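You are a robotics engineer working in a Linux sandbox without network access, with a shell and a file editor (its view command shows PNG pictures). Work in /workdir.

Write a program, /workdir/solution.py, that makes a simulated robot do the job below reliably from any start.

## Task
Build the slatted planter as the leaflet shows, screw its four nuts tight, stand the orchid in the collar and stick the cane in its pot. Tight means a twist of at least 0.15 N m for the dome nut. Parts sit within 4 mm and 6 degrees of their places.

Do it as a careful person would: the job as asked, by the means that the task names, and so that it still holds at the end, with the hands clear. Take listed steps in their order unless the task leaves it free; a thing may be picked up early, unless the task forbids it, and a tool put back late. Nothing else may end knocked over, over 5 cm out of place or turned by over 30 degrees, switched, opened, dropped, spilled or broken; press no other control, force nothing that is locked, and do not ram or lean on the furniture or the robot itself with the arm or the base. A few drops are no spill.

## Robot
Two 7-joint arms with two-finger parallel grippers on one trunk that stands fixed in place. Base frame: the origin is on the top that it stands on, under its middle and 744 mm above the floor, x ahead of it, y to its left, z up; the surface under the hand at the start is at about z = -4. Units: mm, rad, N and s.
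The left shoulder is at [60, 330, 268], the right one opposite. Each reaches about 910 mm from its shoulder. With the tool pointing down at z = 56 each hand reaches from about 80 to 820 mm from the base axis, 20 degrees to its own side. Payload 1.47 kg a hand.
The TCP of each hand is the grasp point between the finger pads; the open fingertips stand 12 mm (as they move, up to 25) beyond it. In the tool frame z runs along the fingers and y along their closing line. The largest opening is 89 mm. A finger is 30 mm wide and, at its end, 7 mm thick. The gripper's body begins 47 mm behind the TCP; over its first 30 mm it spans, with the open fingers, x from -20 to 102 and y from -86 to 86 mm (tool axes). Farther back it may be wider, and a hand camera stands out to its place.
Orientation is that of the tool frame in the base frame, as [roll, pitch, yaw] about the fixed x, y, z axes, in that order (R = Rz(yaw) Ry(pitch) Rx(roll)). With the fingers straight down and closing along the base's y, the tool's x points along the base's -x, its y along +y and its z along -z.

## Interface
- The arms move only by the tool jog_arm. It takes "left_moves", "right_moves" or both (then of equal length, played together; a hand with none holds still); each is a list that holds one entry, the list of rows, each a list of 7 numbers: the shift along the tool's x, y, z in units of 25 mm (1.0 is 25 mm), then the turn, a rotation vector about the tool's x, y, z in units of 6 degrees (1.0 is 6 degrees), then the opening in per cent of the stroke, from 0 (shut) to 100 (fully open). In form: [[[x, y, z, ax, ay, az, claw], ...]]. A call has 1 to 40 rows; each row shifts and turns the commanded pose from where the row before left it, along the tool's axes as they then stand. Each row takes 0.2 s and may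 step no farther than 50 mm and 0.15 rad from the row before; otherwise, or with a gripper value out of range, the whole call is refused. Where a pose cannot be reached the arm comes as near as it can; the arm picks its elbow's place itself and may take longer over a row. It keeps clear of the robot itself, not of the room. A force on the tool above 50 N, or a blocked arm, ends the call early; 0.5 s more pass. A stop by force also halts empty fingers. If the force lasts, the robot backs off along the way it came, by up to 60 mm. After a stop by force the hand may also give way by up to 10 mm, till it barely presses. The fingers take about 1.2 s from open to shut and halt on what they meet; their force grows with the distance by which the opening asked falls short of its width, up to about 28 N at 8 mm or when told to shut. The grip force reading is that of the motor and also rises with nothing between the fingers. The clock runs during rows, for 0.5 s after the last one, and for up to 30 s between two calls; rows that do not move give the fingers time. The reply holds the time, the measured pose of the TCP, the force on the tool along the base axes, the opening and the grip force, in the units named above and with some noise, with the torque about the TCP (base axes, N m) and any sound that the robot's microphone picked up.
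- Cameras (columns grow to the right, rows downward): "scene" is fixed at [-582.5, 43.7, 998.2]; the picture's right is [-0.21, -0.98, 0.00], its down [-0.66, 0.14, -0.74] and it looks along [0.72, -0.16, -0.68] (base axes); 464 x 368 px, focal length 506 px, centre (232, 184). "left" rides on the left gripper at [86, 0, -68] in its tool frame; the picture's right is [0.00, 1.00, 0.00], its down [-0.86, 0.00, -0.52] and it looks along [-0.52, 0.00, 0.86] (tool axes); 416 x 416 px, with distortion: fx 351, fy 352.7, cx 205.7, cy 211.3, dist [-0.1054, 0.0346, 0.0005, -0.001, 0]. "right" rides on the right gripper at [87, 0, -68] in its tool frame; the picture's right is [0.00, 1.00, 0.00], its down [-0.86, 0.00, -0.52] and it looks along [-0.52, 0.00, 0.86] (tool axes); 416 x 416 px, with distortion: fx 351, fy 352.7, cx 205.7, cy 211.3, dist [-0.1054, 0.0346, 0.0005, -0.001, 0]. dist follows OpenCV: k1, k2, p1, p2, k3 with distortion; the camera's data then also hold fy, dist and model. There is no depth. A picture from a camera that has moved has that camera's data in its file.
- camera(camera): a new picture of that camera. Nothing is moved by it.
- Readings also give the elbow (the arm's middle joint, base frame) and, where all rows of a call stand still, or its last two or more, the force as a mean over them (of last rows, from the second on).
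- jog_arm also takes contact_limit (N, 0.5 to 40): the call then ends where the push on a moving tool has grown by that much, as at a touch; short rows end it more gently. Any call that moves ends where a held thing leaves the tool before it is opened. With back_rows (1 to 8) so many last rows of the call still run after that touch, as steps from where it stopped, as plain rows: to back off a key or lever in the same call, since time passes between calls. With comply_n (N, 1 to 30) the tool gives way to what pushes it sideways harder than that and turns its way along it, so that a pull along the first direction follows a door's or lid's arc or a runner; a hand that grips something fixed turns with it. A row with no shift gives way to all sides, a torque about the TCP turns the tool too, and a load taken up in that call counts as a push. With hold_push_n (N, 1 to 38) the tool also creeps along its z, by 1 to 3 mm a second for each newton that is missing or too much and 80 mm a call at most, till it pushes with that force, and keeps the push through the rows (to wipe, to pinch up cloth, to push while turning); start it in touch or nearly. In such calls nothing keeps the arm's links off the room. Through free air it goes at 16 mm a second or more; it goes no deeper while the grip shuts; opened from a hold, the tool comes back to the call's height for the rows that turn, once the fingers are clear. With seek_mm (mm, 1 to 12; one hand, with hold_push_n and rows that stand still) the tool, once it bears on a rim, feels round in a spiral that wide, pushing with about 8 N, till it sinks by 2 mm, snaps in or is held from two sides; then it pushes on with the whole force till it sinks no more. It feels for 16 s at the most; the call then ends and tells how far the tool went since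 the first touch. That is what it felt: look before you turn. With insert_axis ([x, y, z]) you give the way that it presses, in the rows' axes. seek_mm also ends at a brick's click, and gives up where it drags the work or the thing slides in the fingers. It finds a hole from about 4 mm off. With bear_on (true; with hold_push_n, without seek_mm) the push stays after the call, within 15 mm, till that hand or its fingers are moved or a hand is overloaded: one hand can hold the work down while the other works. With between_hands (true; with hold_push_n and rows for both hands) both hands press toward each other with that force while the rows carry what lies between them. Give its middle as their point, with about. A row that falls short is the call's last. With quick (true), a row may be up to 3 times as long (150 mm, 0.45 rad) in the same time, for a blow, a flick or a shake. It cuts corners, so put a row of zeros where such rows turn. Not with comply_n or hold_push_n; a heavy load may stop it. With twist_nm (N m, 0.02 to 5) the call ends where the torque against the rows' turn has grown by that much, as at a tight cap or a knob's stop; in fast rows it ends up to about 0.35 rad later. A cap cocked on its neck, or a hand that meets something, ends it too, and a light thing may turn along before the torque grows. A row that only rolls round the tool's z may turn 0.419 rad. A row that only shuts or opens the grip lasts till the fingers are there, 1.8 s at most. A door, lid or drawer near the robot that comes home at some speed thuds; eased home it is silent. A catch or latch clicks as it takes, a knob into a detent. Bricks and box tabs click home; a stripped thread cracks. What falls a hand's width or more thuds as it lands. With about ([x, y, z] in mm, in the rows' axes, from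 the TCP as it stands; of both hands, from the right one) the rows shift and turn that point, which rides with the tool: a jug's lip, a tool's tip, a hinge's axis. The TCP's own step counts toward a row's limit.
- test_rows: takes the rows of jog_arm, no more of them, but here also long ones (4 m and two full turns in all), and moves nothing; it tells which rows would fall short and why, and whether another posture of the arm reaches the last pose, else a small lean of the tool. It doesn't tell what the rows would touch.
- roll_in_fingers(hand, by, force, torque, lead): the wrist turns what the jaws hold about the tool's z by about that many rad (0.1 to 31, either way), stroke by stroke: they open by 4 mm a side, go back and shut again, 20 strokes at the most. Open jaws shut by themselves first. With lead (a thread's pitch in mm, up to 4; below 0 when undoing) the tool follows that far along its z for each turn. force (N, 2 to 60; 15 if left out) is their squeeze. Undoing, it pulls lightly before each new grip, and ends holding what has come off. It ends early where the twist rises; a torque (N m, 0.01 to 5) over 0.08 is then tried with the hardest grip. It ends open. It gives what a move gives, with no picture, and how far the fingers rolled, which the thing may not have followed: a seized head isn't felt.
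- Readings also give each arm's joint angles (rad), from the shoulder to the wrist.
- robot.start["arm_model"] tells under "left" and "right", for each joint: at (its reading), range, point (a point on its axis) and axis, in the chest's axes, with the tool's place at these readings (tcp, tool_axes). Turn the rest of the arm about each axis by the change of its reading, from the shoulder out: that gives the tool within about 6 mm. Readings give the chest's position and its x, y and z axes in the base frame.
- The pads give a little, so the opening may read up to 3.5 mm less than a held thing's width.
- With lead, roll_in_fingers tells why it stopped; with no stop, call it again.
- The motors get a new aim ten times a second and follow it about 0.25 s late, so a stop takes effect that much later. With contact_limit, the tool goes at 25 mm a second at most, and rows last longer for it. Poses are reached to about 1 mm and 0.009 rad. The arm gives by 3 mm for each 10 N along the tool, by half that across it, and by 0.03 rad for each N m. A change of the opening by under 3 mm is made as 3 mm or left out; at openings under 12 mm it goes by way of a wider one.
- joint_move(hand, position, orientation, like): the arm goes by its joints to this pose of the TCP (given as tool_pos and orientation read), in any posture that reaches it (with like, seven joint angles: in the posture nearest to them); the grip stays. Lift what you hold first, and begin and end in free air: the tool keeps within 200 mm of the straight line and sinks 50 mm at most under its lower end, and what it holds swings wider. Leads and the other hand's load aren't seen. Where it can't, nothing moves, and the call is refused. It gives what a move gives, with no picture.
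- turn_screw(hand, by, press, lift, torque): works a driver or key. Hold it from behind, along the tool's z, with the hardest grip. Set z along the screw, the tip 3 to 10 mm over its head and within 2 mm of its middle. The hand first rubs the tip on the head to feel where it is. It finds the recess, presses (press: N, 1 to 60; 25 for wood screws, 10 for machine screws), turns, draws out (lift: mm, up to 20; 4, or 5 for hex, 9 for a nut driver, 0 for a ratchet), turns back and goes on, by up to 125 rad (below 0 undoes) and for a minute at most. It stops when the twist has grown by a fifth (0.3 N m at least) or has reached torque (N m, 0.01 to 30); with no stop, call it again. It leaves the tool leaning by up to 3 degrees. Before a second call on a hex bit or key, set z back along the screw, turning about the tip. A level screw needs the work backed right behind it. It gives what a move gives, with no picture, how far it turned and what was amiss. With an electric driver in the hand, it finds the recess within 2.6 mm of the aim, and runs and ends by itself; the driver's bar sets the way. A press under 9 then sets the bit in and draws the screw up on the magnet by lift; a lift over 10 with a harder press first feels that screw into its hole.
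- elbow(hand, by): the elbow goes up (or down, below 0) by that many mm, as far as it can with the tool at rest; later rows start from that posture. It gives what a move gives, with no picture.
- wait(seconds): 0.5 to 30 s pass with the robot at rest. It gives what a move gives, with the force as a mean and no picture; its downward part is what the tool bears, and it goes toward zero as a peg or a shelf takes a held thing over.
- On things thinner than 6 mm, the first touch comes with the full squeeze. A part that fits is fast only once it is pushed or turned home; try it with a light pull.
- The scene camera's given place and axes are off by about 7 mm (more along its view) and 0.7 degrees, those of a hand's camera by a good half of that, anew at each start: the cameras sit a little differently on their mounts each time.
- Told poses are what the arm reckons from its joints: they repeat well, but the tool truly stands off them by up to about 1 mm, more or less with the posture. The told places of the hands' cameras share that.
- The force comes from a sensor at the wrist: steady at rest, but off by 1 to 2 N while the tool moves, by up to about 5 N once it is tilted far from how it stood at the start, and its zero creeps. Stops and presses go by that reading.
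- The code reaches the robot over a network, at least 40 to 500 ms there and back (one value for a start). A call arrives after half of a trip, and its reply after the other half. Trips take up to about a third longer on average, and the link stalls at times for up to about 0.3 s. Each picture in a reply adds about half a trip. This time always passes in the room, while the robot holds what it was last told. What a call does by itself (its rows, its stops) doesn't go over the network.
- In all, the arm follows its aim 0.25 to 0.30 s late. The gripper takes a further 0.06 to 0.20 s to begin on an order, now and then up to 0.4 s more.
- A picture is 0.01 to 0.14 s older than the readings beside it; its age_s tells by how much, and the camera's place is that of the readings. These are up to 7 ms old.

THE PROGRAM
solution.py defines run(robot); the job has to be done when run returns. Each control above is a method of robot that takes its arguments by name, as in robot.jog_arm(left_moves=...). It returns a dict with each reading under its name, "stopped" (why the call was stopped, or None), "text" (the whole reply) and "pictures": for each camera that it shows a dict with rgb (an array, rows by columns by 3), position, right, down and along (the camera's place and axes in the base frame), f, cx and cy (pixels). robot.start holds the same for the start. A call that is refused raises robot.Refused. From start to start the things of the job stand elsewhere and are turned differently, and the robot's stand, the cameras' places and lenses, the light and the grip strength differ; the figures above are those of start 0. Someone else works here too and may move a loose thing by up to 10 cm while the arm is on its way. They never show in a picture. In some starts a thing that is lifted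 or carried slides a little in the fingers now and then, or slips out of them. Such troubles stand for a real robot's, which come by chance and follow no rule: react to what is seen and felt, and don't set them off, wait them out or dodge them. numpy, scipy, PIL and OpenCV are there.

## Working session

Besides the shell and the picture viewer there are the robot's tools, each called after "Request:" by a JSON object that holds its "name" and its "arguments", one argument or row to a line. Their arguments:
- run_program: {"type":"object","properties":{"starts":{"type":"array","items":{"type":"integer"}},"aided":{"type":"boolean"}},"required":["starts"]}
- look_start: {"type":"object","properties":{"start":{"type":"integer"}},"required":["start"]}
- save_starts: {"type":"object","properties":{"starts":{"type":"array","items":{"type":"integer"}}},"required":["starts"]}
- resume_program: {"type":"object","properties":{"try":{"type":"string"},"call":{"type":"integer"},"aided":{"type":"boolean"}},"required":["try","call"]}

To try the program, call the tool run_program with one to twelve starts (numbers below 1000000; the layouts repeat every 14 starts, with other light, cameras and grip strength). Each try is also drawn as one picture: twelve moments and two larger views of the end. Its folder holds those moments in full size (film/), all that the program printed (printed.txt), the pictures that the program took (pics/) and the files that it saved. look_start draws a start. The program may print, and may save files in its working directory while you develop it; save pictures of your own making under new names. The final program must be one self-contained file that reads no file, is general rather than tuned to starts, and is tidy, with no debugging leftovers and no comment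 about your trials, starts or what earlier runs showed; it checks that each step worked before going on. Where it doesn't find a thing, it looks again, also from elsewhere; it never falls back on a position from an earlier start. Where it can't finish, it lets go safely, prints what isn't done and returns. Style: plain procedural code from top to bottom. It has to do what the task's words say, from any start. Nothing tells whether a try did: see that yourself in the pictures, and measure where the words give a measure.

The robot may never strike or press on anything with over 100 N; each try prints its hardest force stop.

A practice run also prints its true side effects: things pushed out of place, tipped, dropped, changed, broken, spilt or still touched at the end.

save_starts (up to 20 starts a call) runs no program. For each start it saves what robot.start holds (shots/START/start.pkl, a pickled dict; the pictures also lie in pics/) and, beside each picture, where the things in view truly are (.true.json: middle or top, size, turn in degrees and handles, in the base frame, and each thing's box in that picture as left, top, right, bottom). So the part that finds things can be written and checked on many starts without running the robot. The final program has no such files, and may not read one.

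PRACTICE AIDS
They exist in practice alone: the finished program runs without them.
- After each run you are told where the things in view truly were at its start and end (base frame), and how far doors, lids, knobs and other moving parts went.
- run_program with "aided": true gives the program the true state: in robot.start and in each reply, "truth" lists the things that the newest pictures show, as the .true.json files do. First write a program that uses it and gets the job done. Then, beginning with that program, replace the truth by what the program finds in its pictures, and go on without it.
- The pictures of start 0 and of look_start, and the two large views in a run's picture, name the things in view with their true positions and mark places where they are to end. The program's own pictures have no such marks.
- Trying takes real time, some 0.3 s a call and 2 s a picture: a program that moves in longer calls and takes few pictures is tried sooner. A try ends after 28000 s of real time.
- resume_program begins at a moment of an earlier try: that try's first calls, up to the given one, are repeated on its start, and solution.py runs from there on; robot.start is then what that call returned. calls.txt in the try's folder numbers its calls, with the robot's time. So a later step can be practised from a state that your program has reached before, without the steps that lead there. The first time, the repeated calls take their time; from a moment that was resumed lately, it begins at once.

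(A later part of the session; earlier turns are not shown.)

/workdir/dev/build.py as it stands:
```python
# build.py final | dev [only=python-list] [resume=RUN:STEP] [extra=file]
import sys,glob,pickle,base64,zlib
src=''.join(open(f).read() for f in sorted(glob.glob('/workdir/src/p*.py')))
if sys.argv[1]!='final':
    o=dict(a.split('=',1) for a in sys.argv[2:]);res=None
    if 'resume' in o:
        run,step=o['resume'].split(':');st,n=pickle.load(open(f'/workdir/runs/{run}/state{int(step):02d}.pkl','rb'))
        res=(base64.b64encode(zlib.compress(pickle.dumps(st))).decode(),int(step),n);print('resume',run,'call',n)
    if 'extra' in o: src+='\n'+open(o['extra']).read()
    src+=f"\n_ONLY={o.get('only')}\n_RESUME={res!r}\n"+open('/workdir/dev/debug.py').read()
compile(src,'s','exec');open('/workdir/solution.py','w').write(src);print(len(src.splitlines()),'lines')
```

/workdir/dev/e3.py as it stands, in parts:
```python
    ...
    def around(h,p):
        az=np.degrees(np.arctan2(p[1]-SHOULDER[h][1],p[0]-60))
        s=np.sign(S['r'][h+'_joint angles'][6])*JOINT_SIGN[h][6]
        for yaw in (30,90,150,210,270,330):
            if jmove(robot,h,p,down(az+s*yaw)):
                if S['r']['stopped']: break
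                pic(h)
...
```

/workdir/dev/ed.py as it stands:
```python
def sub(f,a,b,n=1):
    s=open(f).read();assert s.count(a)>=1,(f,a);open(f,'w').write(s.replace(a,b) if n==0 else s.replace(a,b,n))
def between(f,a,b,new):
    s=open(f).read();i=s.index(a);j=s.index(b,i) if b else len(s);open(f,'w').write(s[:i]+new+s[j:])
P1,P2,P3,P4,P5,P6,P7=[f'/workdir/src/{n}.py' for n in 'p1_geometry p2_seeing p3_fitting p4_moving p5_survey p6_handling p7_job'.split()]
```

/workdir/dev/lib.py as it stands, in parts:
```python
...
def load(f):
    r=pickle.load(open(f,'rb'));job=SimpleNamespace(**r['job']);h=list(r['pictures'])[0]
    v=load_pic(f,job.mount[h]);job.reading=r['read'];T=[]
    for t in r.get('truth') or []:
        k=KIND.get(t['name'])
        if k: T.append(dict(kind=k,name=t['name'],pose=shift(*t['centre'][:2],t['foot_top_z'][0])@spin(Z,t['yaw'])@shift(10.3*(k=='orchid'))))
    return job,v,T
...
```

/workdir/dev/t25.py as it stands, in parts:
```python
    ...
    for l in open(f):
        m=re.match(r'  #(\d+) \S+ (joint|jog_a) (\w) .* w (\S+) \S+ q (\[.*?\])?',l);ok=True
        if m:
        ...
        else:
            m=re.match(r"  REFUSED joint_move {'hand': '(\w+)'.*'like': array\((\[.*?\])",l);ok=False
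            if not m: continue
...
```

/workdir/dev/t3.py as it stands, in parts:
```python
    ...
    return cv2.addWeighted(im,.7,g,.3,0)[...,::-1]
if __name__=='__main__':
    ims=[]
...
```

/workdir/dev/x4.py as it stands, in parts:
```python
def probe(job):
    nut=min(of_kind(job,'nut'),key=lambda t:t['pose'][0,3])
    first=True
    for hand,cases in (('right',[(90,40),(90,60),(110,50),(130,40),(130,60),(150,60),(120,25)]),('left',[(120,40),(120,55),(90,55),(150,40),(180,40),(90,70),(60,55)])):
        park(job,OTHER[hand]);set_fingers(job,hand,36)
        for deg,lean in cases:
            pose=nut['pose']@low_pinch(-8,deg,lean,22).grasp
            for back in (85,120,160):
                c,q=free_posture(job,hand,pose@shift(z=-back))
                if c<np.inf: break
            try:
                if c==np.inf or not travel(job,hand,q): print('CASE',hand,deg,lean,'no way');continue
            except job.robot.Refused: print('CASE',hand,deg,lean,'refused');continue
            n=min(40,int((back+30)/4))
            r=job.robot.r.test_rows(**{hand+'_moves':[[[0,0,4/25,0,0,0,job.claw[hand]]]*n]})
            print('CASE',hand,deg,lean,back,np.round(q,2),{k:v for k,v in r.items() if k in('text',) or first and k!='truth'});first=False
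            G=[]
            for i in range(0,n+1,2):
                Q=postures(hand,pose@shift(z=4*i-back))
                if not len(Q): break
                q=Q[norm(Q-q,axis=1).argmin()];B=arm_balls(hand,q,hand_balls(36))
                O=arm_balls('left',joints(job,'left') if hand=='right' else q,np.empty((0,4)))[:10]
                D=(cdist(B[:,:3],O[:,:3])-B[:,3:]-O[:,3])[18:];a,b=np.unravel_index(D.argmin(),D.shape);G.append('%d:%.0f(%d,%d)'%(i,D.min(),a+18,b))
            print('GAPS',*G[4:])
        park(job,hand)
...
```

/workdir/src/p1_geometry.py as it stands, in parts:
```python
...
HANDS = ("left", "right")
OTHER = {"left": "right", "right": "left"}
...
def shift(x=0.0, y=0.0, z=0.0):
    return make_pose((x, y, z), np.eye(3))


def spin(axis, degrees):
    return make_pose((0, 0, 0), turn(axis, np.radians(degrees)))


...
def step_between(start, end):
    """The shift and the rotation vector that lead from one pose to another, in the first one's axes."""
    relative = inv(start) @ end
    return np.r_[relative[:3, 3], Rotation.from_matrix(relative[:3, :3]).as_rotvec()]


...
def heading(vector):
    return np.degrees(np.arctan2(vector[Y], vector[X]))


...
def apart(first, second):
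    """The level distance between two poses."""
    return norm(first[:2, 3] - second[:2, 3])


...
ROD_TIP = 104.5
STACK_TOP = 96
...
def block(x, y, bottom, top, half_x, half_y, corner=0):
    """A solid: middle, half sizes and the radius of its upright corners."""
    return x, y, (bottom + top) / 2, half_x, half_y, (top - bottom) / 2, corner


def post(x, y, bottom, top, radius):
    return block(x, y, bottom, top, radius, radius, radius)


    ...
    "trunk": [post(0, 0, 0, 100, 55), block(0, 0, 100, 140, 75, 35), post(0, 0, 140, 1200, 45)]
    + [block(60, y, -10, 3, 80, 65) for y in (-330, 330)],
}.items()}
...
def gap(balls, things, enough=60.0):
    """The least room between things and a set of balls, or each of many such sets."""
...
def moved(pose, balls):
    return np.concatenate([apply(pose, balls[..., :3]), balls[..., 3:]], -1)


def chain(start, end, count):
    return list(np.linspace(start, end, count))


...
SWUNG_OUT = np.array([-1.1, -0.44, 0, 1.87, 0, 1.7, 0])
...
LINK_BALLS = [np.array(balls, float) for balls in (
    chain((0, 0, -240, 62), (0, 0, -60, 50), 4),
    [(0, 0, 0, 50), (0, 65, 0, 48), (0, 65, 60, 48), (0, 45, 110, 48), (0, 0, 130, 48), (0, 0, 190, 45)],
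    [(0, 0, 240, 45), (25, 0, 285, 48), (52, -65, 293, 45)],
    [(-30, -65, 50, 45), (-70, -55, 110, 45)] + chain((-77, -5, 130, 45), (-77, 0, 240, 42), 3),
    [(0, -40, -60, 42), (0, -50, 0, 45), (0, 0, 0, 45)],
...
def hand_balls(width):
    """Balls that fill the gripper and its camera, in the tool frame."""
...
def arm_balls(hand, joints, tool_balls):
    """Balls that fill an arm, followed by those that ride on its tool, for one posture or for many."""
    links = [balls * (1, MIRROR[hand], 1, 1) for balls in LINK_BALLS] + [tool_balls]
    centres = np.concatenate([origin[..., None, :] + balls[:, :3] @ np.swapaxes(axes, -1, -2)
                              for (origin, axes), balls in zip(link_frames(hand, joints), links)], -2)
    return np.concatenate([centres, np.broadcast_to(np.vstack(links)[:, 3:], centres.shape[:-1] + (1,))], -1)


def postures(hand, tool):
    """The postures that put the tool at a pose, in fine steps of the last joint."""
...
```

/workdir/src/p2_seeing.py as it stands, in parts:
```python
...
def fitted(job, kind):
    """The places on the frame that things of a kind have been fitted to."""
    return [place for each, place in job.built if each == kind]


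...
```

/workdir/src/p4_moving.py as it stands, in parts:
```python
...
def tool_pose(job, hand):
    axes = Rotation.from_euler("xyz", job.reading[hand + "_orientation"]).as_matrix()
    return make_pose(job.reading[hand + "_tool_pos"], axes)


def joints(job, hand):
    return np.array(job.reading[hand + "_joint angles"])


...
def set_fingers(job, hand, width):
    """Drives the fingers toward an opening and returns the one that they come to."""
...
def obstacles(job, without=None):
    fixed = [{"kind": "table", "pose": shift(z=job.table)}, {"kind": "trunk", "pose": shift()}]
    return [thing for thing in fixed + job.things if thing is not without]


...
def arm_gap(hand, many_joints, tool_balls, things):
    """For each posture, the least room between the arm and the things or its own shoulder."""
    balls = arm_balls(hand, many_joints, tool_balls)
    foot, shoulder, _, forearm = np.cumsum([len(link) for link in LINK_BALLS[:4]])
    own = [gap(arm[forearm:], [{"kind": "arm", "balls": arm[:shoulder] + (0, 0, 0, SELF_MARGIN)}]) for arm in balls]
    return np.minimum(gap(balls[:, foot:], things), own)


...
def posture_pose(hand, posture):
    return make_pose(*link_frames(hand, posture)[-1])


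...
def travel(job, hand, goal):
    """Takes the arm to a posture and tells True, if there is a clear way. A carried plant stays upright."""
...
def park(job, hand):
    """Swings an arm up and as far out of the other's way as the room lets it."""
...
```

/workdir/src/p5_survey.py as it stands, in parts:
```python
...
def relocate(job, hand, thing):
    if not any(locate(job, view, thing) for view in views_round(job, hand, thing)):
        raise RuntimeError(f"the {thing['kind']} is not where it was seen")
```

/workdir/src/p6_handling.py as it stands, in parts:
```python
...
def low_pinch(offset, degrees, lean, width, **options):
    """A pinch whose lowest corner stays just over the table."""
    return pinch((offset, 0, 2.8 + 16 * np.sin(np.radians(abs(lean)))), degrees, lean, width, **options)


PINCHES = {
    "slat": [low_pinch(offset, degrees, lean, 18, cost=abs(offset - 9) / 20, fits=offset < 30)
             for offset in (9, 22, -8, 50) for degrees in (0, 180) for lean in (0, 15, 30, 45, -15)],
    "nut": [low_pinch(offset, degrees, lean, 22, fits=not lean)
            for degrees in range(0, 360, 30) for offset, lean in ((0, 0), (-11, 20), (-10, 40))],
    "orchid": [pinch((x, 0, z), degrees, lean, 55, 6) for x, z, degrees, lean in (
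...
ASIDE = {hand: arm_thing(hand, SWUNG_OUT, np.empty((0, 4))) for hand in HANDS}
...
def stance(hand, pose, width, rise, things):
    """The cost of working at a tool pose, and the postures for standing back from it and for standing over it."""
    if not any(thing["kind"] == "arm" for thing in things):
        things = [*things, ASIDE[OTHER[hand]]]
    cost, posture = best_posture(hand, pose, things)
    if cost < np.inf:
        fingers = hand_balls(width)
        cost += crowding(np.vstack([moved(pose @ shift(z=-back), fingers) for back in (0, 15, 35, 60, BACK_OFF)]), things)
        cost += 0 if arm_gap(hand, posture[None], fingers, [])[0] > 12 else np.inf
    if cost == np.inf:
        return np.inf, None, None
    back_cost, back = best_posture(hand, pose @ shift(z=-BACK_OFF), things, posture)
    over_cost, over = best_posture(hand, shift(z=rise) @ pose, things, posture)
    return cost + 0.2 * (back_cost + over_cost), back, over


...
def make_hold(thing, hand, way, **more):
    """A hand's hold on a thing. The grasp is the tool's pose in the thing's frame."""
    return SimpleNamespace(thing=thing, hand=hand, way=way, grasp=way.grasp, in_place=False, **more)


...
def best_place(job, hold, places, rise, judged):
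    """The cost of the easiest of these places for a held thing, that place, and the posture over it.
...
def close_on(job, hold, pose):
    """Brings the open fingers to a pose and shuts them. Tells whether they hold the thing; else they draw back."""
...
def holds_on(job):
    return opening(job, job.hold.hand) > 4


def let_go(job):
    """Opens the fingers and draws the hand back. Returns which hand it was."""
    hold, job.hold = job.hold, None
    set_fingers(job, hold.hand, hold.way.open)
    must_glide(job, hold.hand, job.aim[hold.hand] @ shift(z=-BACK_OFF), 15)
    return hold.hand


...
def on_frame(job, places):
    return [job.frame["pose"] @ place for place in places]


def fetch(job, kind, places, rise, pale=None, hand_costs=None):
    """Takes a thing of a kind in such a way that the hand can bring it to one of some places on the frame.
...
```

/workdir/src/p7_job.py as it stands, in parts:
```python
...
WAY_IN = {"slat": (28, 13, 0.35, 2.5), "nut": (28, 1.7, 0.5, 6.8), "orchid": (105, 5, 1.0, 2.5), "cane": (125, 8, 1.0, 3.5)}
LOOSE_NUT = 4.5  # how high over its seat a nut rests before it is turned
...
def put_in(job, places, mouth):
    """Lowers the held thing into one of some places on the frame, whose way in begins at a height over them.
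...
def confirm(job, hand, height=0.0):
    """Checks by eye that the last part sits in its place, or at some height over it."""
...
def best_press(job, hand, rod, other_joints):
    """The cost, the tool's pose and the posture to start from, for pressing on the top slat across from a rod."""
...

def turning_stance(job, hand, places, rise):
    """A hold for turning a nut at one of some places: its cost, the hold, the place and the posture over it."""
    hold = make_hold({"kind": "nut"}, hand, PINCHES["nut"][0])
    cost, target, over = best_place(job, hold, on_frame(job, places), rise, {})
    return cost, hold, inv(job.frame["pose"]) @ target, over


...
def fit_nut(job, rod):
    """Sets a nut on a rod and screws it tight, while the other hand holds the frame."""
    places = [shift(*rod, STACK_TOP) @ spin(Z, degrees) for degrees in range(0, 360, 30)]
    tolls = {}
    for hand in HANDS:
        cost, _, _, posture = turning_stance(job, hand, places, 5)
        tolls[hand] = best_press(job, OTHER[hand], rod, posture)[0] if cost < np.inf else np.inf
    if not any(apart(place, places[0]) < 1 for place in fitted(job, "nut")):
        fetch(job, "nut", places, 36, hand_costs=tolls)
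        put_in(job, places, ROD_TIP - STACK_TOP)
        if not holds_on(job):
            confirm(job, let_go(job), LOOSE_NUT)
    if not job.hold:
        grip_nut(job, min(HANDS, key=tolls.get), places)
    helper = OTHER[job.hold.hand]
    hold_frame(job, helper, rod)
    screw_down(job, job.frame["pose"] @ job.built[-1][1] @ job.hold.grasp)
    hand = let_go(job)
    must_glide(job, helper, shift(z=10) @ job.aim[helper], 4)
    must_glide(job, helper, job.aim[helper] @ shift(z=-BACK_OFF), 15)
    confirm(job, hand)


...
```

Request:
{"name": "resume_program", "arguments": {
  "try": "015_start23",
  "call": 58,
  "aided": true
}}

```text
start 23: the program ran to its end; ended at 143 s after 7 calls; force stops 0; side effects: none; picture: runs/018_start23/film.png
truly, at the start (base frame, mm): planter frame middle [415.0, -94.0, 45.0], turned 177.0 degrees; dark slat middle [192.0, -51.0, 0.0], turned 128.0 degrees; dark slat middle [293.0, 99.0, 0.0], turned 4.0 degrees; pale slat middle [205.0, -183.0, 0.0], turned 11.0 degrees; pale slat middle [571.0, -332.0, 0.0], turned -27.0 degrees; dark slat middle [282.0, 51.0, 0.0], turned -180.0 degrees; dark slat middle [375.0, 188.0, 0.0], turned 14.0 degrees; pale slat middle [285.0, -353.0, 0.0], turned 24.0 degrees; pale slat middle [299.0, -252.0, 0.0], turned -167.0 degrees; dark slat middle [199.0, 165.0, 0.0], turned 22.0 degrees; dark slat middle [240.0, 271.0, 0.0], turned -25.0 degrees; potted orchid middle [504.0, -479.0, 96.0], turned -126.0 degrees; orchid cane middle [259.0, -454.0, 62.0], turned -93.0 degrees; dome nut middle [397.0, 63.0, 2.0], turned 86.0 degrees; dome nut middle [124.0, 256.0, 2.0], turned 0.0 degrees; dome nut middle [276.0, 361.0, 2.0], turned -15.0 degrees
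truly, at the end (base frame, mm): planter frame middle [415.0, -94.0, 45.0], turned 177.0 degrees; dark slat middle [192.0, -51.0, 0.0], turned 128.0 degrees; dark slat middle [293.0, 99.0, 0.0], turned 4.0 degrees; pale slat middle [205.0, -183.0, 0.0], turned 11.0 degrees; pale slat middle [571.0, -332.0, 0.0], turned -27.0 degrees; dark slat middle [282.0, 51.0, 0.0], turned -180.0 degrees; dark slat middle [375.0, 188.0, 0.0], turned 14.0 degrees; pale slat middle [285.0, -353.0, 0.0], turned 24.0 degrees; pale slat middle [299.0, -252.0, 0.0], turned -167.0 degrees; dark slat middle [199.0, 165.0, 0.0], turned 22.0 degrees; dark slat middle [240.0, 271.0, 0.0], turned -25.0 degrees; potted orchid middle [504.0, -479.0, 96.0], turned -126.0 degrees; orchid cane middle [259.0, -454.0, 62.0], turned -93.0 degrees; dome nut middle [397.0, 63.0, 2.0], turned 86.0 degrees; dome nut middle [124.0, 256.0, 2.0], turned 0.0 degrees; dome nut middle [276.0, 361.0, 2.0], turned -15.0 degrees
```

```bash
cd /workdir && cut -c1-420 runs/018_start23/printed.txt | grep -v "^ *$" | tail -30
```

```text
STEP 1 probe call 58 real 76s
  #59 127s jog_a r [415.3  35.6 186.9] F [0.2, -0.4, 0.0] M [0.03, 0.02, -0.08] q7 2.426 w 36.0 0.0 q    
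CASE right 90 40 no way
CASE right 90 60 no way
CASE right 110 50 no way
CASE right 130 40 no way
CASE right 130 60 no way
CASE right 150 60 no way
CASE right 120 25 no way
  #60 130s joint r [ 493.7 -458.1  343. ] F [0.2, -0.3, 0.1] M [0.03, 0.0, -0.05] q7 1.232 w 36.0 0.0 q [ 0.02  0.3  -0.19  1.33 -0.23  1.94  1.23]   
  #61 132s joint r [ 145.4 -648.1  429.9] F [0.1, -0.3, -0.2] M [0.05, 0.03, 0.01] q7 0.066 w 36.0 0.1 q [-1.11 -0.44 -0.14  1.88 -0.05  1.7   0.07]   
  travel err [-0.01  0.66 -0.1 ] [0.1s]
  #62 135s jog_a l [145.8 649.1 429.6] F [0.2, -0.3, -0.3] M [0.05, 0.03, 0.01] q7 0.07 w 36.0 0.0 q    
CASE left 120 40 no way
CASE left 120 55 no way
CASE left 90 55 no way
CASE left 150 40 no way
CASE left 180 40 no way
CASE left 90 70 no way
  #63 139s joint l [195.2 379.  114.3] F [0.2, -0.2, -0.3] M [-0.02, 0.05, -0.02] q7 -2.733 w 36.0 0.1 q [ 0.56 -0.32 -1.34  2.65  0.04  1.47 -2.73]   
  travel err [-0.56 -0.28 -0.3 ] [0.0s]
CASE left 60 55 160 [ 0.57 -0.31 -1.35  2.65  0.04  1.47 -2.74] {'stopped': None, 'text': "left hand would fall short: row 11, 12, 13, 14, 15, 16, 17, 18, 19, 20, 21, 22, 23, 24, 25, 26, 27, 28, 29, 30, 31, 32, 33, 34, 35, 36, 37, 38, 39, 40 (row 11: the arm would meet the robot's body; short by 3.0 mm and 0.0 rad; no clear posture reaches the last pose from here)", 'left hand would fall short': "row 11, 12, 13, 14, 
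GAPS 8:32(52,1) 10:27(52,1) 12:24(52,1) 14:21(52,1) 16:18(52,1) 18:16(63,1) 20:14(63,1) 22:12(59,0) 24:8(59,0) 26:4(59,0) 28:-0(69,1) 30:-5(70,1) 32:-9(70,1) 34:-12(70,1) 36:-17(69,0) 38:-22(70,0) 40:-28(70,0)
  #64 143s joint l [145.6 648.8 430.2] F [0.5, -0.3, -0.5] M [0.05, 0.07, 0.01] q7 0.066 w 36.0 0.0 q [-1.11 -0.44 -0.14  1.87 -0.06  1.71  0.07]   
  travel err [0.19 0.04 0.2 ] [0.0s]
TRUTH [(' frame', [415.0, -94.0, 45.0], 177.0, 0), ('orchid', [504.0, -479.0, 96.0], -126.0, 0), ('d cane', [259.0, -454.0, 62.0], -93.0, 3), ('me nut', [397.0, 63.0, 2.0], 86.0, 0), ('me nut', [124.0, 256.0, 2.0], 0.0, 0), ('me nut', [276.0, 361.0, 2.0], -15.0, 0)]
The planter is finished.
END real 87s calls 64
```

```bash
cd /workdir && cat > dev/t37.py <<'EOF'
from lib import *
job=SimpleNamespace(**pickle.load(open('/workdir/runs/015_start23/state01.pkl','rb'))[0])
nut=dict(kind='nut',pose=shift(124,256.5,job.table))
job.things=[t for t in job.things if t['kind'] not in('slat','nut')]
for hand in HANDS:
  for deg in range(60,200,15):
    out=[]
    for lean in (25,40,55,70):
      pose=nut['pose']@low_pinch(-8,deg,lean,22).grasp;around=obstacles(job)
      Q=postures(hand,pose)[::3]
      if not len(Q): out.append('none');continue
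      f=hand_balls(36)
      g=arm_gap(hand,Q,f,[ASIDE[OTHER[hand]]])+22;l=arm_gap(hand,Q,np.empty((0,4)),around)
      out.append('%d: self %.0f links %.0f plate %.0f tab %.0f'%(lean,g.max(),l[g>g.max()-1].max(),gap(moved(pose,f),around[1:2]),gap(moved(pose,f),around[:1])))
    print(hand,deg,*out,sep=' | ')
EOF
cd dev; python3 t37.py
```

```text
left | 60 | 25: self -32 links -8 plate -6 tab 4 | 40: self -28 links 20 plate -6 tab 4 | 55: self -28 links 49 plate -6 tab 4 | 70: self -28 links 50 plate -6 tab -1
left | 75 | 25: self -31 links -28 plate -5 tab 4 | 40: self -37 links -4 plate -5 tab 4 | 55: self -42 links 23 plate -3 tab 4 | 70: self -50 links 41 plate -5 tab -1
left | 90 | 25: self -38 links -49 plate -1 tab 4 | 40: self -46 links -29 plate -1 tab 4 | 55: self -42 links -2 plate -2 tab 4 | 70: self -56 links 16 plate -12 tab -1
left | 105 | none | 40: self -60 links -52 plate -0 tab 4 | 55: self -66 links -24 plate -1 tab 4 | 70: self -65 links -6 plate -12 tab -1
left | 120 | none | 40: self -70 links -71 plate -3 tab 4 | 55: self -77 links -40 plate -3 tab 4 | 70: self -63 links -20 plate -12 tab -1
left | 135 | none | 40: self -73 links -76 plate -6 tab 4 | 55: self -67 links -44 plate -6 tab 4 | 70: self -64 links -23 plate -12 tab -1
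left | 150 | none | 40: self -63 links -62 plate -6 tab 4 | 55: self -77 links -33 plate -6 tab 4 | 70: self -67 links -14 plate -12 tab -1
left | 165 | none | 40: self -54 links -40 plate -6 tab 4 | 55: self -54 links -13 plate -6 tab 4 | 70: self -57 links 5 plate -12 tab -1
left | 180 | 25: self -30 links -37 plate -6 tab 4 | 40: self -40 links -16 plate -6 tab 4 | 55: self -43 links 12 plate -6 tab 4 | 70: self -58 links 29 plate -7 tab -1
left | 195 | 25: self -31 links -17 plate -6 tab 4 | 40: self -32 links 9 plate -6 tab 4 | 55: self -36 links 37 plate -6 tab 4 | 70: self -39 links 50 plate -7 tab -1
right | 60 | 25: self -35 links 60 plate -6 tab 4 | none | none | none
right | 75 | 25: self -57 links 60 plate -5 tab 4 | none | none | none
right | 90 | 25: self -63 links -57 plate -1 tab 4 | none | none | none
right | 105 | 25: self -67 links 19 plate -0 tab 4 | none | none | none
right | 120 | 25: self -68 links 60 plate -4 tab 4 | none | none | none
right | 135 | 25: self -74 links 60 plate -6 tab 4 | 40: self -73 links -33 plate -6 tab 4 | none | none
right | 150 | 25: self -58 links 60 plate -6 tab 4 | 40: self -63 links 34 plate -6 tab 4 | 55: self -77 links -25 plate -6 tab 4 | none
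right | 165 | 25: self -44 links 49 plate -6 tab 4 | 40: self -54 links 60 plate -6 tab 4 | 55: self -54 links 60 plate -6 tab 4 | 70: self -57 links 43 plate -12 tab -1
right | 180 | 25: self -30 links 60 plate -6 tab 4 | 40: self -40 links 60 plate -6 tab 4 | 55: self -43 links 60 plate -6 tab 4 | 70: self -58 links 50 plate -7 tab -1
right | 195 | 25: self -31 links 60 plate -6 tab 4 | 40: self -32 links 54 plate -6 tab 4 | 55: self -36 links 33 plate -6 tab 4 | 70: self -39 links 47 plate -7 tab -1
```

```bash
cd /workdir/dev; sed -i 's/range(60,200,15)/range(240,380,15)/' t37.py; python3 t37.py
```

```text
left | 240 | 25: self -2 links 34 plate -4 tab 4 | 40: self 5 links 29 plate -3 tab 4 | 55: self 7 links -17 plate -4 tab 4 | 70: self 8 links -52 plate -6 tab -1
left | 255 | 25: self 6 links 44 plate -2 tab 4 | 40: self 6 links 34 plate -1 tab 4 | 55: self 8 links -23 plate -1 tab 4 | 70: self 9 links -52 plate -1 tab -1
left | 270 | 25: self -4 links 54 plate -0 tab 4 | 40: self 7 links 51 plate 3 tab 4 | 55: self 9 links 3 plate 4 tab 4 | 70: self 12 links -3 plate 3 tab -1
left | 285 | 25: self -13 links 60 plate 0 tab 4 | 40: self 11 links 60 plate 2 tab 4 | 55: self 13 links 54 plate 2 tab 4 | 70: self 16 links 50 plate 1 tab -1
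left | 300 | 25: self -20 links 60 plate -1 tab 4 | 40: self 15 links 60 plate -1 tab 4 | 55: self 18 links 60 plate -1 tab 4 | 70: self 21 links 50 plate -1 tab -1
left | 315 | 25: self -21 links 60 plate -4 tab 4 | 40: self 15 links 60 plate -2 tab 4 | 55: self 21 links 60 plate -3 tab 4 | 70: self 24 links 50 plate -5 tab -1
left | 330 | 25: self -17 links 60 plate -5 tab 4 | 40: self 13 links 60 plate -6 tab 4 | 55: self 15 links 60 plate -6 tab 4 | 70: self 18 links 50 plate -7 tab -1
left | 345 | 25: self -8 links 59 plate -6 tab 4 | 40: self 9 links 60 plate -6 tab 4 | 55: self 11 links 60 plate -6 tab 4 | 70: self 14 links 50 plate -7 tab -1
left | 360 | 25: self 2 links 51 plate -6 tab 4 | 40: self 7 links 60 plate -6 tab 4 | 55: self 8 links 60 plate -6 tab 4 | 70: self 10 links 50 plate -7 tab -1
left | 375 | 25: self 4 links 40 plate -6 tab 4 | 40: self 6 links 60 plate -6 tab 4 | 55: self 7 links 60 plate -6 tab 4 | 70: self 9 links 50 plate -7 tab -1
right | 240 | 25: self -2 links 60 plate -4 tab 4 | 40: self 5 links 29 plate -3 tab 4 | 55: self 7 links -17 plate -4 tab 4 | 70: self 8 links -52 plate -6 tab -1
right | 255 | 25: self 6 links 60 plate -2 tab 4 | 40: self 6 links 34 plate -1 tab 4 | 55: self 8 links -23 plate -1 tab 4 | 70: self 9 links -52 plate -1 tab -1
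right | 270 | 25: self -4 links 60 plate -0 tab 4 | 40: self 7 links 51 plate 3 tab 4 | 55: self 9 links 3 plate 4 tab 4 | 70: self 12 links -3 plate 3 tab -1
right | 285 | 25: self -13 links 60 plate 0 tab 4 | 40: self 11 links 60 plate 2 tab 4 | 55: self 13 links 54 plate 2 tab 4 | 70: self 16 links 50 plate 1 tab -1
right | 300 | 25: self -20 links 60 plate -1 tab 4 | 40: self 15 links 60 plate -1 tab 4 | 55: self 18 links 60 plate -1 tab 4 | 70: self 21 links 50 plate -1 tab -1
right | 315 | 25: self -21 links 60 plate -4 tab 4 | 40: self 15 links 60 plate -2 tab 4 | 55: self 21 links 60 plate -3 tab 4 | 70: self 24 links 50 plate -5 tab -1
right | 330 | 25: self -17 links 60 plate -5 tab 4 | 40: self 13 links 60 plate -6 tab 4 | 55: self 15 links 60 plate -6 tab 4 | 70: self 18 links 50 plate -7 tab -1
right | 345 | 25: self -8 links 60 plate -6 tab 4 | 40: self 9 links 60 plate -6 tab 4 | 55: self 11 links 60 plate -6 tab 4 | 70: self 14 links 50 plate -7 tab -1
right | 360 | 25: self 2 links 60 plate -6 tab 4 | 40: self 7 links 60 plate -6 tab 4 | 55: self 8 links 60 plate -6 tab 4 | 70: self 10 links 50 plate -7 tab -1
right | 375 | 25: self 4 links 60 plate -6 tab 4 | 40: self 6 links 60 plate -6 tab 4 | 55: self 7 links 60 plate -6 tab 4 | none
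```

```bash
cd /workdir && python3 - <<'EOF'
import sys;sys.path.insert(0,'/workdir/dev')
from ed import *
f='/workdir/dev/x4.py'
between(f,"    for hand,cases in","        park(job,OTHER","    C=[(270,50),(285,40),(285,60),(300,40),(300,60),(312,30),(312,55),(340,50)]\n    for hand,cases in (('right',C),('left',C)):\n")
sub(f,"(85,120,160)","(85,100,130)")
sub(f,"{k:v for k,v in r.items() if k in('text',) or first and k!='truth'}","r['text'][:50]+r['text'][r['text'].find('('):]")
EOF
python3 dev/build.py dev resume=015_start23:1 extra=dev/x4.py
```

```text
resume 015_start23 call 58
1785 lines
```

Request:
{"name": "resume_program", "arguments": {
  "try": "015_start23",
  "call": 58
}}

```text
start 23: the program ran to its end; ended at 227 s after 51 calls; force stops 0; side effects: none; picture: runs/019_start23/film.png
truly, at the start (base frame, mm): planter frame middle [415.0, -94.0, 45.0], turned 177.0 degrees; dark slat middle [192.0, -51.0, 0.0], turned 128.0 degrees; dark slat middle [293.0, 99.0, 0.0], turned 4.0 degrees; pale slat middle [205.0, -183.0, 0.0], turned 11.0 degrees; pale slat middle [571.0, -332.0, 0.0], turned -27.0 degrees; dark slat middle [282.0, 51.0, 0.0], turned -180.0 degrees; dark slat middle [375.0, 188.0, 0.0], turned 14.0 degrees; pale slat middle [285.0, -353.0, 0.0], turned 24.0 degrees; pale slat middle [299.0, -252.0, 0.0], turned -167.0 degrees; dark slat middle [199.0, 165.0, 0.0], turned 22.0 degrees; dark slat middle [240.0, 271.0, 0.0], turned -25.0 degrees; potted orchid middle [504.0, -479.0, 96.0], turned -126.0 degrees; orchid cane middle [259.0, -454.0, 62.0], turned -93.0 degrees; dome nut middle [397.0, 63.0, 2.0], turned 86.0 degrees; dome nut middle [124.0, 256.0, 2.0], turned 0.0 degrees; dome nut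 middle [276.0, 361.0, 2.0], turned -15.0 degrees
truly, at the end (base frame, mm): planter frame middle [415.0, -94.0, 45.0], turned 177.0 degrees; dark slat middle [192.0, -51.0, 0.0], turned 128.0 degrees; dark slat middle [293.0, 99.0, 0.0], turned 4.0 degrees; pale slat middle [205.0, -183.0, 0.0], turned 11.0 degrees; pale slat middle [571.0, -332.0, 0.0], turned -27.0 degrees; dark slat middle [282.0, 51.0, 0.0], turned -180.0 degrees; dark slat middle [327.0, 148.0, 0.0], turned 14.0 degrees; pale slat middle [285.0, -353.0, 0.0], turned 24.0 degrees; pale slat middle [299.0, -252.0, 0.0], turned -167.0 degrees; dark slat middle [199.0, 165.0, 0.0], turned 22.0 degrees; dark slat middle [240.0, 271.0, 0.0], turned -25.0 degrees; potted orchid middle [504.0, -479.0, 96.0], turned -126.0 degrees; orchid cane middle [259.0, -454.0, 62.0], turned -93.0 degrees; dome nut middle [397.0, 63.0, 2.0], turned 86.0 degrees; dome nut middle [124.0, 256.0, 2.0], turned 0.0 degrees; dome nut middle [276.0, 361.0, 2.0], turned -15.0 degrees
```

```bash
cd /workdir && grep "CASE\|GAPS\|CRASH\|Error" runs/019_start23/printed.txt | cut -c1-260 | sed 's/hand would fall short//; s/; no clear posture.*//'
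```

```text
CASE right 270 50 85 [ 1.75  0.48 -0.47  2.59 -0.44 -0.84  0.32] every row is in reachh
GAPS 8:48(121,0) 10:42(121,0) 12:35(121,0) 14:29(121,0) 16:23(121,0) 18:18(121,0) 20:13(121,0) 22:8(121,0) 24:4(121,0) 26:1(121,0) 28:-1(121,0)
CASE right 285 40 85 [ 0.43  0.48  0.77  2.44 -0.7  -0.23 -0.06] right : row 25, 26, 27, 28 (r(row 25: the arm would meet the robot's body; short by 4.0 mm and 0.0 rad
GAPS 8:39(163,5) 10:40(163,5) 12:36(121,0) 14:30(121,0) 16:24(121,0) 18:19(121,0) 20:14(121,0) 22:10(121,0) 24:7(121,0) 26:4(121,0) 28:3(121,0)
CASE right 285 60 85 [ 0.94  0.67  0.1   2.49 -0.78 -1.01 -0.07] every row is in reachh
GAPS 8:62(121,0) 10:54(121,0) 12:47(121,0) 14:40(121,0) 16:33(121,0) 18:26(121,0) 20:19(121,0) 22:13(121,0) 24:7(121,0) 26:1(121,0) 28:-4(121,0)
CASE right 300 40 85 [ 1.05  0.3   0.28  2.24  1.34  0.41 -2.02] right : row 26, 27, 28 (row 2(row 26: the arm would meet the robot's body; short by 4.0 mm and 0.0 rad
GAPS 8:38(163,5) 10:39(163,5) 12:41(121,0) 14:35(121,0) 16:30(121,0) 18:25(121,0) 20:20(163,2) 22:14(163,2) 24:10(163,2) 26:6(163,2) 28:2(163,2)
CASE right 300 60 85 [-0.12  1.19  1.08  2.44 -0.6  -0.16 -1.  ] every row is in reachh
GAPS 8:68(121,0) 10:60(121,0) 12:53(121,0) 14:46(121,0) 16:39(121,0) 18:32(121,0) 20:25(121,0) 22:18(121,0) 24:12(121,0) 26:6(121,0) 28:-0(121,0)
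CASE right 312 30 no way
CASE right 312 55 85 [ 1.14  0.87 -0.31  1.8  -1.61 -1.16  0.59] every row is in reachh
GAPS 8:68(52,0) 10:60(52,0) 12:53(52,0) 14:47(52,0) 16:40(52,0) 18:33(52,0) 20:27(52,0) 22:21(52,0) 24:15(52,0) 26:10(52,0) 28:5(52,0)
CASE right 340 50 85 [ 0.83  0.7   0.27  1.69  0.78  1.11 -2.22] every row is in reachh
GAPS 8:54(52,0) 10:47(52,0) 12:40(52,0) 14:33(52,0) 16:27(52,0) 18:21(52,0) 20:16(52,0) 22:10(52,0) 24:6(52,0) 26:2(52,0) 28:-2(52,0)
CASE left 270 50 85 [-0.14  0.69  1.48  2.55 -0.59  1.61 -2.72] every row is in reachh
GAPS 8:48(121,0) 10:42(121,0) 12:35(121,0) 14:29(121,0) 16:23(121,0) 18:18(121,0) 20:13(121,0) 22:8(121,0) 24:4(121,0) 26:1(121,0) 28:-1(121,0)
CASE left 285 40 85 [ 0.09 -0.41  1.12  2.72  0.2   1.32  2.75] left : row 23, 24, 25, 26, 27(row 23: the arm would meet the robot's body; short by 4.0 mm and 0.0 rad
GAPS 8:47(163,5) 10:42(121,0) 12:36(121,0) 14:30(121,0) 16:24(121,0) 18:19(121,0) 20:14(121,0) 22:10(121,0) 24:7(121,0) 26:4(121,0) 28:3(121,0)
CASE left 285 60 85 [ 0.08  0.69  1.1   2.36 -0.47  1.65 -2.72] every row is in reachh
GAPS 8:62(121,0) 10:54(121,0) 12:47(121,0) 14:40(121,0) 16:33(121,0) 18:26(121,0) 20:19(121,0) 22:13(121,0) 24:7(121,0) 26:1(121,0) 28:-4(121,0)
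CASE left 300 40 100 [-0.23 -0.49  1.24  2.65  0.31  1.41  2.73] left : row 29, 30, 31, 32 (ro(row 29: the arm would meet the robot's body; short by 4.0 mm and 0.0 rad
GAPS 8:36(163,5) 10:37(163,5) 12:39(163,5) 14:40(163,5) 16:41(121,0) 18:35(121,0) 20:29(121,0) 22:24(121,0) 24:19(163,2) 26:14(163,2) 28:9(163,2) 30:5(163,2) 32:2(163,2)
CASE left 300 60 85 [-0.06  0.64  1.04  2.35 -0.39  1.6  -2.74] every row is in reachh
GAPS 8:68(121,0) 10:60(121,0) 12:53(121,0) 14:46(121,0) 16:39(121,0) 18:32(121,0) 20:25(121,0) 22:18(121,0) 24:12(121,0) 26:6(121,0) 28:-0(121,0)
CASE left 312 30 no way
CASE left 312 55 85 [-0.34  0.55  1.17  2.44 -0.34  1.52 -2.74] every row is in reachh
GAPS 8:68(52,0) 10:60(52,0) 12:53(52,0) 14:47(52,0) 16:40(52,0) 18:33(52,0) 20:27(52,0) 22:21(52,0) 24:15(52,0) 26:10(52,0) 28:5(52,0)
CASE left 340 50 85 [-0.95  0.44  1.4   2.57 -0.21  1.4  -2.71] every row is in reachh
GAPS 8:53(163,5) 10:47(52,0) 12:40(52,0) 14:33(52,0) 16:27(52,0) 18:21(52,0) 20:16(52,0) 22:10(52,0) 24:6(52,0) 26:2(52,0) 28:-2(52,0)
```

```bash
cd /workdir/dev && cat > t38.py <<'EOF'
from lib import *
import re
N=np.cumsum([len(l) for l in LINK_BALLS]);print(N)
def name(i,w):
    return 'L%d'%i if i<N[-1] else 'H'+str(hand_balls(w)[i-N[-1]].round().astype(int).tolist()).replace(' ','')
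def pairs(h,q,w,qo,n=3):
    B=arm_balls(h,q,hand_balls(w));O=arm_balls(OTHER[h],qo,np.empty((0,4)))
    D=cdist(B[:,:3],O[:,:3])-B[:,3:]-O[:,3];E=cdist(B[:,:3],B[:13,:3])-B[:,3:]-B[:13,3];E[:16]=999;E[:18,10:]=999
    out=[];seen=set()
    for d,i,j,t in sorted([(D[i].min(),i,D[i].argmin(),'o') for i in range(len(B))]+[(E[i].min(),i,E[i].argmin(),'s') for i in range(len(B))]):
        k=i if i<N[-1] else ('c' if hand_balls(w)[i-N[-1],0]>30 else 'tip' if hand_balls(w)[i-N[-1],2]>-20 else 'body')
        if k not in seen: seen.add(k);out.append('%.0f %s-%s%d'%(d,name(i,w),t,j))
    return '  '.join(out[:n])
def adv(h,q,d):
    p=posture_pose(h,np.array(q));W=np.array([1,1,1,300,300,300]);q=np.array(q,float)
    for s in list(np.linspace(0,d,12))+[d,d]:
        g=p@shift(z=s);c=posture_pose(h,q);J=np.array([step_between(c,posture_pose(h,q+e*1e-4))*W/1e-4 for e in np.eye(7)]).T
        q=q+J.T@np.linalg.solve(J@J.T+25*np.eye(6),step_between(c,g)*W)
    return q
if __name__=='__main__':
  for h,q,d in (('left',[ 0.57,-0.31,-1.35,2.65,0.04,1.47,-2.74],41),('right',[0.43,0.48,0.77,2.44,-0.7,-0.23,-0.06],96),('right',[1.05,0.3,0.28,2.24,1.34,0.41,-2.02],100),('left',[0.09,-0.41,1.12,2.72,0.2,1.32,2.75],88),('left',[-0.23,-0.49,1.24,2.65,0.31,1.41,2.73],112)):
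    print('LIMIT',h,pairs(h,adv(h,q,d),36,SWUNG_OUT))
  rows=set()
  for f in sorted(glob.glob('../runs/015_start*/printed.txt')+glob.glob('../runs/01[89]_start*/printed.txt')):
    Q=dict.fromkeys(HANDS,SWUNG_OUT);W=dict.fromkeys(HANDS,88.8)
    for l in open(f):
        m=re.match(r'  #(\d+) \S+ (joint|jog_a) (\w) .* w (\S+) \S+ q (\[.*?\])?',l);ok=True
        if m:
            h='left' if m[3]=='l' else 'right';W[h]=float(m[4])
            if not m[5]: continue
            q=np.array(m[5][1:-1].split(),float);Q[h]=q
        else:
            m=re.match(r"  REFUSED joint_move {'hand': '(\w+)'.*'like': array\((\[.*?\])",l);ok=False
            if not m: continue
            h=m[1];q=np.array(eval(m[2]))
        s=pairs(h,q,W[h],Q[OTHER[h]],2)
        if int(s.split()[0])<(34 if ok else 45): rows.add((ok,int(s.split()[0]),f[-14:-12],h[0],s))
  for r in sorted(rows): print(*r)
EOF
python3 t38.py; grep -n "fell short" -B8 ../runs/015_start24/printed.txt | head -12 | cut -c1-220
```

```text
[ 4 10 13 18 21 24]
LIMIT left 26 H[12,22,21,4]-s1  46 H[0,36,-28,12]-s1  61 H[92,0,-84,20]-s3
LIMIT right 5 H[12,-22,21,4]-o0  9 H[92,0,-84,20]-o2  28 H[8,-29,-22,8]-o0
LIMIT right 7 H[92,0,-84,20]-o2  11 H[12,-22,21,4]-o0  34 H[8,-29,-22,8]-o0
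LIMIT left 11 H[12,-22,21,4]-s0  16 H[92,0,-84,20]-s2  28 L17-s6
LIMIT left 9 H[92,0,-84,20]-s2  12 H[12,-22,21,4]-s0  26 L17-s6
False 13 21 l 13 H[-45,0,-110,17]-o5  18 L22-o6
False 16 18 l 16 L21-o6  38 L23-o6
False 17 18 l 17 L21-o6  39 L23-o6
False 18 24 r 18 H[92,0,-84,20]-o10  49 H[12,48,9,4]-o7
False 19 18 r 19 H[12,-48,9,4]-o7  29 H[12,-48,-21,4]-o7
False 19 20 l 19 H[92,0,-84,20]-o5  66 L22-o6
False 19 24 r 19 H[92,0,-84,20]-o10  49 H[12,48,9,4]-o6
False 20 20 l 20 H[0,0,-175,46]-o12  21 L21-o12
False 20 24 r 20 H[92,0,-84,20]-o10  50 H[12,48,9,4]-o6
False 21 18 r 21 H[12,-48,9,4]-o6  33 H[12,-48,-21,4]-o7
False 22 18 r 22 H[12,-48,9,4]-o6  32 H[12,-48,-21,4]-o7
False 23 23 r 23 H[0,82,-70,8]-o7  34 H[-5,53,-15,7]-o6
False 23 23 r 23 H[0,82,-70,8]-o7  35 H[-5,53,-15,7]-o6
False 26 24 l 26 H[92,0,-84,20]-o10  57 H[12,-48,9,4]-o6
True 18 15 r 18 H[0,82,-70,8]-o9  39 H[-5,53,-15,7]-o7
True 18 20 l 18 H[0,82,-70,8]-o5  40 H[-5,53,-15,7]-o5
True 27 24 r 27 H[92,0,-84,20]-o9  28 H[12,48,9,4]-o6
True 31 24 r 31 H[92,0,-84,20]-o9  33 H[12,48,9,4]-o6
True 32 24 r 32 H[92,0,-84,20]-o9  35 H[12,48,9,4]-o6
True 33 18 l 33 H[92,0,-84,20]-s5  68 H[12,-48,-3,4]-s5
True 33 19 r 33 H[92,0,-84,20]-o5  54 L22-o6
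True 33 24 l 33 H[0,82,-70,8]-o5  58 H[92,0,-84,20]-o5
True 33 24 r 33 H[0,73,-57,8]-s2  41 H[12,34,18,4]-s1
True 33 25 r 33 H[92,0,-84,20]-s4  75 H[0,25,-100,29]-s4
493-  travel err [-0.71 -0.47  0.09] [0.0s]
494-  #220 pic
495-  fit slat (179.8 -370.8 -5.3 h63.9 t0.0) d[ 1.9  -1.1   0.23  0.   -0.    0.87] share 1.00 [0.1s]
496-  #221 498s jog_a r [ 200.6 -327.4  107.7] F [-0.1, -0.4, -0.6] M [0.08, 0.0, -0.01] q7 -0.496 w 32.0 0.0 q    
497-  #222 499s jog_a r [ 195.5 -338.3   55.5] F [-0.1, -0.2, -0.8] M [0.02, 0.01, -0.01] q7 -0.45 w 32.0 0.1 q    
498-  glide err [-0.3  -0.03  0.69] [-0.14 -0.22  0.18] [0.0s]
499-  #223 502s jog_a r [ 195.  -339.3   48.4] F [0.0, -0.2, -0.6] M [0.04, 0.04, -0.01] q7 -0.436 w 32.0 0.0 q  {'contact_limit': 5}  
500-  glide err [ 2.62  5.94 22.57] [-0.11 -0.22  0.07] [0.0s]
501:Trouble with a slat of layer 4: the arm fell short
--
595-  travel err [-0.81  0.03  0.29] [0.1s]
596-  #282 pic
```

```bash
cd /workdir/dev && python3 - <<'EOF'
from ed import *
sub(P1,'chain((0, 0, -240, 62), (0, 0, -60, 50), 4),','chain((0, 0, -180, 58), (0, 0, -60, 50), 3),')
sub(P1,'    + [block(60, y, -10, 3, 80, 65) for y in (-330, 330)],','''    + [solid for y in (-330, 330) for solid in (block(60, y, -10, 3, 80, 65), post(60, y, 3, 40, 63))],''')
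sub(P6,'''            for degrees in range(0, 360, 30) for offset, lean in ((0, 0), (-11, 20), (-10, 40))],''','''            for offset, lean, step in ((0, 0, 30), (-11, 20, 30), (-10, 40, 30), (-8, 58, 15))
            for degrees in range(0, 360, step)],''')
sub(P6,'fingers, [])[0] > 12','fingers, [])[0] > 6')
EOF
cat > t39.py <<'EOF'
from lib import *
job=SimpleNamespace(**pickle.load(open('/tmp/fail%s.pkl'%sys.argv[1],'rb')))
for t in job.things: print(t['kind'],t['pose'][:2,3],round(heading(t['pose'][:3,0])),end='; ')
h=OTHER[job.hold.hand];rod=tuple(job.built[-1][1][:2,3])
print(job.hold.hand,tool_pose(job,job.hold.hand)[:3,3],joints(job,job.hold.hand),joints(job,h))
c,p,b=best_press(job,h,rod,joints(job,OTHER[h]));print(c,p,b)
EOF
python3 t39.py 6; timeout 200 python3 dry.py 9 | tail -5
```

```text
wall [ 690.55 -385.78] -13; leaflet [ 472.82 -331.84] -11; frame [ 262. -312.] 87; cane [ 178. -636.] 0; holder [ 178. -636.] 78; orchid [ 318. -628.] -5; right [ 209.01 -253.15  120.26] [ 1.98 -0.96 -0.97  2.84  2.31 -1.14 -1.38] [-1.15 -0.44 -0.11  1.88 -0.05  1.7   0.05]
inf None None
   a nut r1.3/0 turn[90, 210] press0.6[9,7s] 
   a nut l3.2/0 turn[180, 90] press1.2[8,2s] 
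   a nut r4.3/58 r1.2/0 turn[90, 210] press1.2[14,9s] 
   the orchid r2.1/-20[6,1s] 
   the cane r0.3/0[3,1s] total 48s
```

```bash
cd /workdir/dev && python3 - <<'EOF'
from ed import *
between(P7,'def turning_stance','    helper = OTHER[job.hold.hand]','''def plan_turning(job, hand, rod, places):
    """The cost of turning a nut with one hand while the other holds the frame, and the nut's best place for it."""
    way, options, tried = PINCHES["nut"][0], [(np.inf, places[0])], []
    stances = [stance(hand, target @ way.grasp, way.open, LOOSE_NUT, obstacles(job)) for target in on_frame(job, places)]
    for (cost, _, posture), place in sorted(zip(stances, places), key=lambda option: option[0][0]):
        if cost < np.inf and all(abs(posture - other)[:6].max() > 0.3 for other in tried):
            tried.append(posture)
            options.append((cost + best_press(job, OTHER[hand], rod, posture)[0], place))
    return min(options, key=lambda option: option[0])


def grip_nut(job, hand, place):
    """Takes hold of a nut that already sits on its rod."""
    hold = make_hold({"kind": "nut"}, hand, PINCHES["nut"][0])
    cost, _, over = best_place(job, hold, on_frame(job, [place]), 50, {})
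    park(job, OTHER[hand])
    set_fingers(job, hand, 60)
    if cost == np.inf or not travel(job, hand, over):
        raise RuntimeError("the nut is out of reach")
    relocate(job, hand, job.frame)
    job.built[-1], hold.in_place = ("nut", place), True
    if not close_on(job, hold, job.frame["pose"] @ place @ shift(z=LOOSE_NUT / 2) @ hold.grasp):
        confirm(job, hand, LOOSE_NUT / 2)
        raise RuntimeError("the fingers did not close on the nut")


def fit_nut(job, rod):
    """Sets a nut on a rod and screws it tight, while the other hand holds the frame."""
    places = [shift(*rod, STACK_TOP) @ spin(Z, degrees) for degrees in range(0, 360, 30)]
    mouth, costs, best = ROD_TIP - STACK_TOP, {}, {}
    for hand in HANDS:
        costs[hand], best[hand] = plan_turning(job, hand, rod, places)
    if not any(apart(place, places[0]) < 1 for place in fitted(job, "nut")):
        fetch(job, "nut", places, mouth + WAY_IN["nut"][0], hand_costs=costs)
        put_in(job, [best[job.hold.hand] @ PINCHES["nut"][0].grasp @ inv(job.hold.way.grasp)], mouth)
        if not holds_on(job):
            confirm(job, let_go(job), LOOSE_NUT)
    if not job.hold:
        hand = min(HANDS, key=costs.get)
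        grip_nut(job, hand, best[hand])
''')
EOF
timeout 200 python3 dry.py 6 | tail -6 & timeout 200 python3 dry.py 7 | tail -6; wait
```

```text
   a nut l1.3/0 turn[150, 120] press1.8[6,5s] 
   a nut l1.2/0 turn[180, 120] press1.2[5,4s] 
   a nut r1.2/0 turn[60, 210] press0.5[8,4s] 
   a nut l1.8/0 turn[180, 30] press2.5[10,3s] 
   the orchid r1.8/-20[8,1s] 
   the cane r0.5/0[3,1s] total 35s
6 l1.7/-15[4,4s] r1.9/-15[8,4s] r1.7/-15[4,2s] r2.0/15[6,2s] r1.8/-15[4,3s] r1.8/-15[3,1s] r1.7/0[4,1s] r4.4/45 r4.0/30[6,18s] l2.4/0[5,1s] l4.8/30 r1.9/-15[9,7s] 
   a nut r1.2/0 turn[150, 150] press0.6[5,4s] 
   a nut r1.2/0 turn[0, 150] press0.5[9,3s] 
   a nut l1.2/0 turn[90, 210] press0.8[7,3s] FAIL a nut: the frame cannot be held ['r4.5/0'] total 66s
```

```bash
cd /workdir/dev && cat >> t39.py <<'EOF'
import lib
job.built.pop();hold=job.hold;job.hold=None
places = [shift(*rod, STACK_TOP) @ spin(Z, degrees) for degrees in range(0, 360, 30)]
bp=best_press
def b2(job,hand,rod,q):
    r=bp(job,hand,rod,q);print('  press',hand,q,r[0],None if r[1] is None else (r[1][:3,3],r[1][:3,2],r[2]));return r
lib.best_press=b2
pr=plan_route
def p2(*a): r=pr(*a);print('    route',len(r));return r
lib.plan_route=p2
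for hand in HANDS: print(hand,plan_turning(job,hand,rod,places)[0])
b2(job,h,rod,joints(job,OTHER[h]))
EOF
python3 t39.py 6 | tail -n +2
```

```text
inf None None
left inf
    route 1
  press left [ 1.96 -0.93 -0.95  2.83  2.34 -1.13 -1.41] 2.5145532740233314 (array([ 300.03, -360.66,  121.85]), array([-0.75, -0.51, -0.42]), array([ 0.69,  1.25,  0.4 ,  0.66,  0.75,  1.48, -1.86]))
    route 1
  press left [ 1.4  -0.5  -0.67  2.75  2.73 -0.85  2.7 ] 2.5145532740233247 (array([ 300.03, -360.66,  121.85]), array([-0.75, -0.51, -0.42]), array([ 0.69,  1.25,  0.4 ,  0.66,  0.75,  1.48, -1.86]))
right 4.8596656475553335
  press left [ 1.98 -0.96 -0.97  2.84  2.31 -1.14 -1.38] inf None
```

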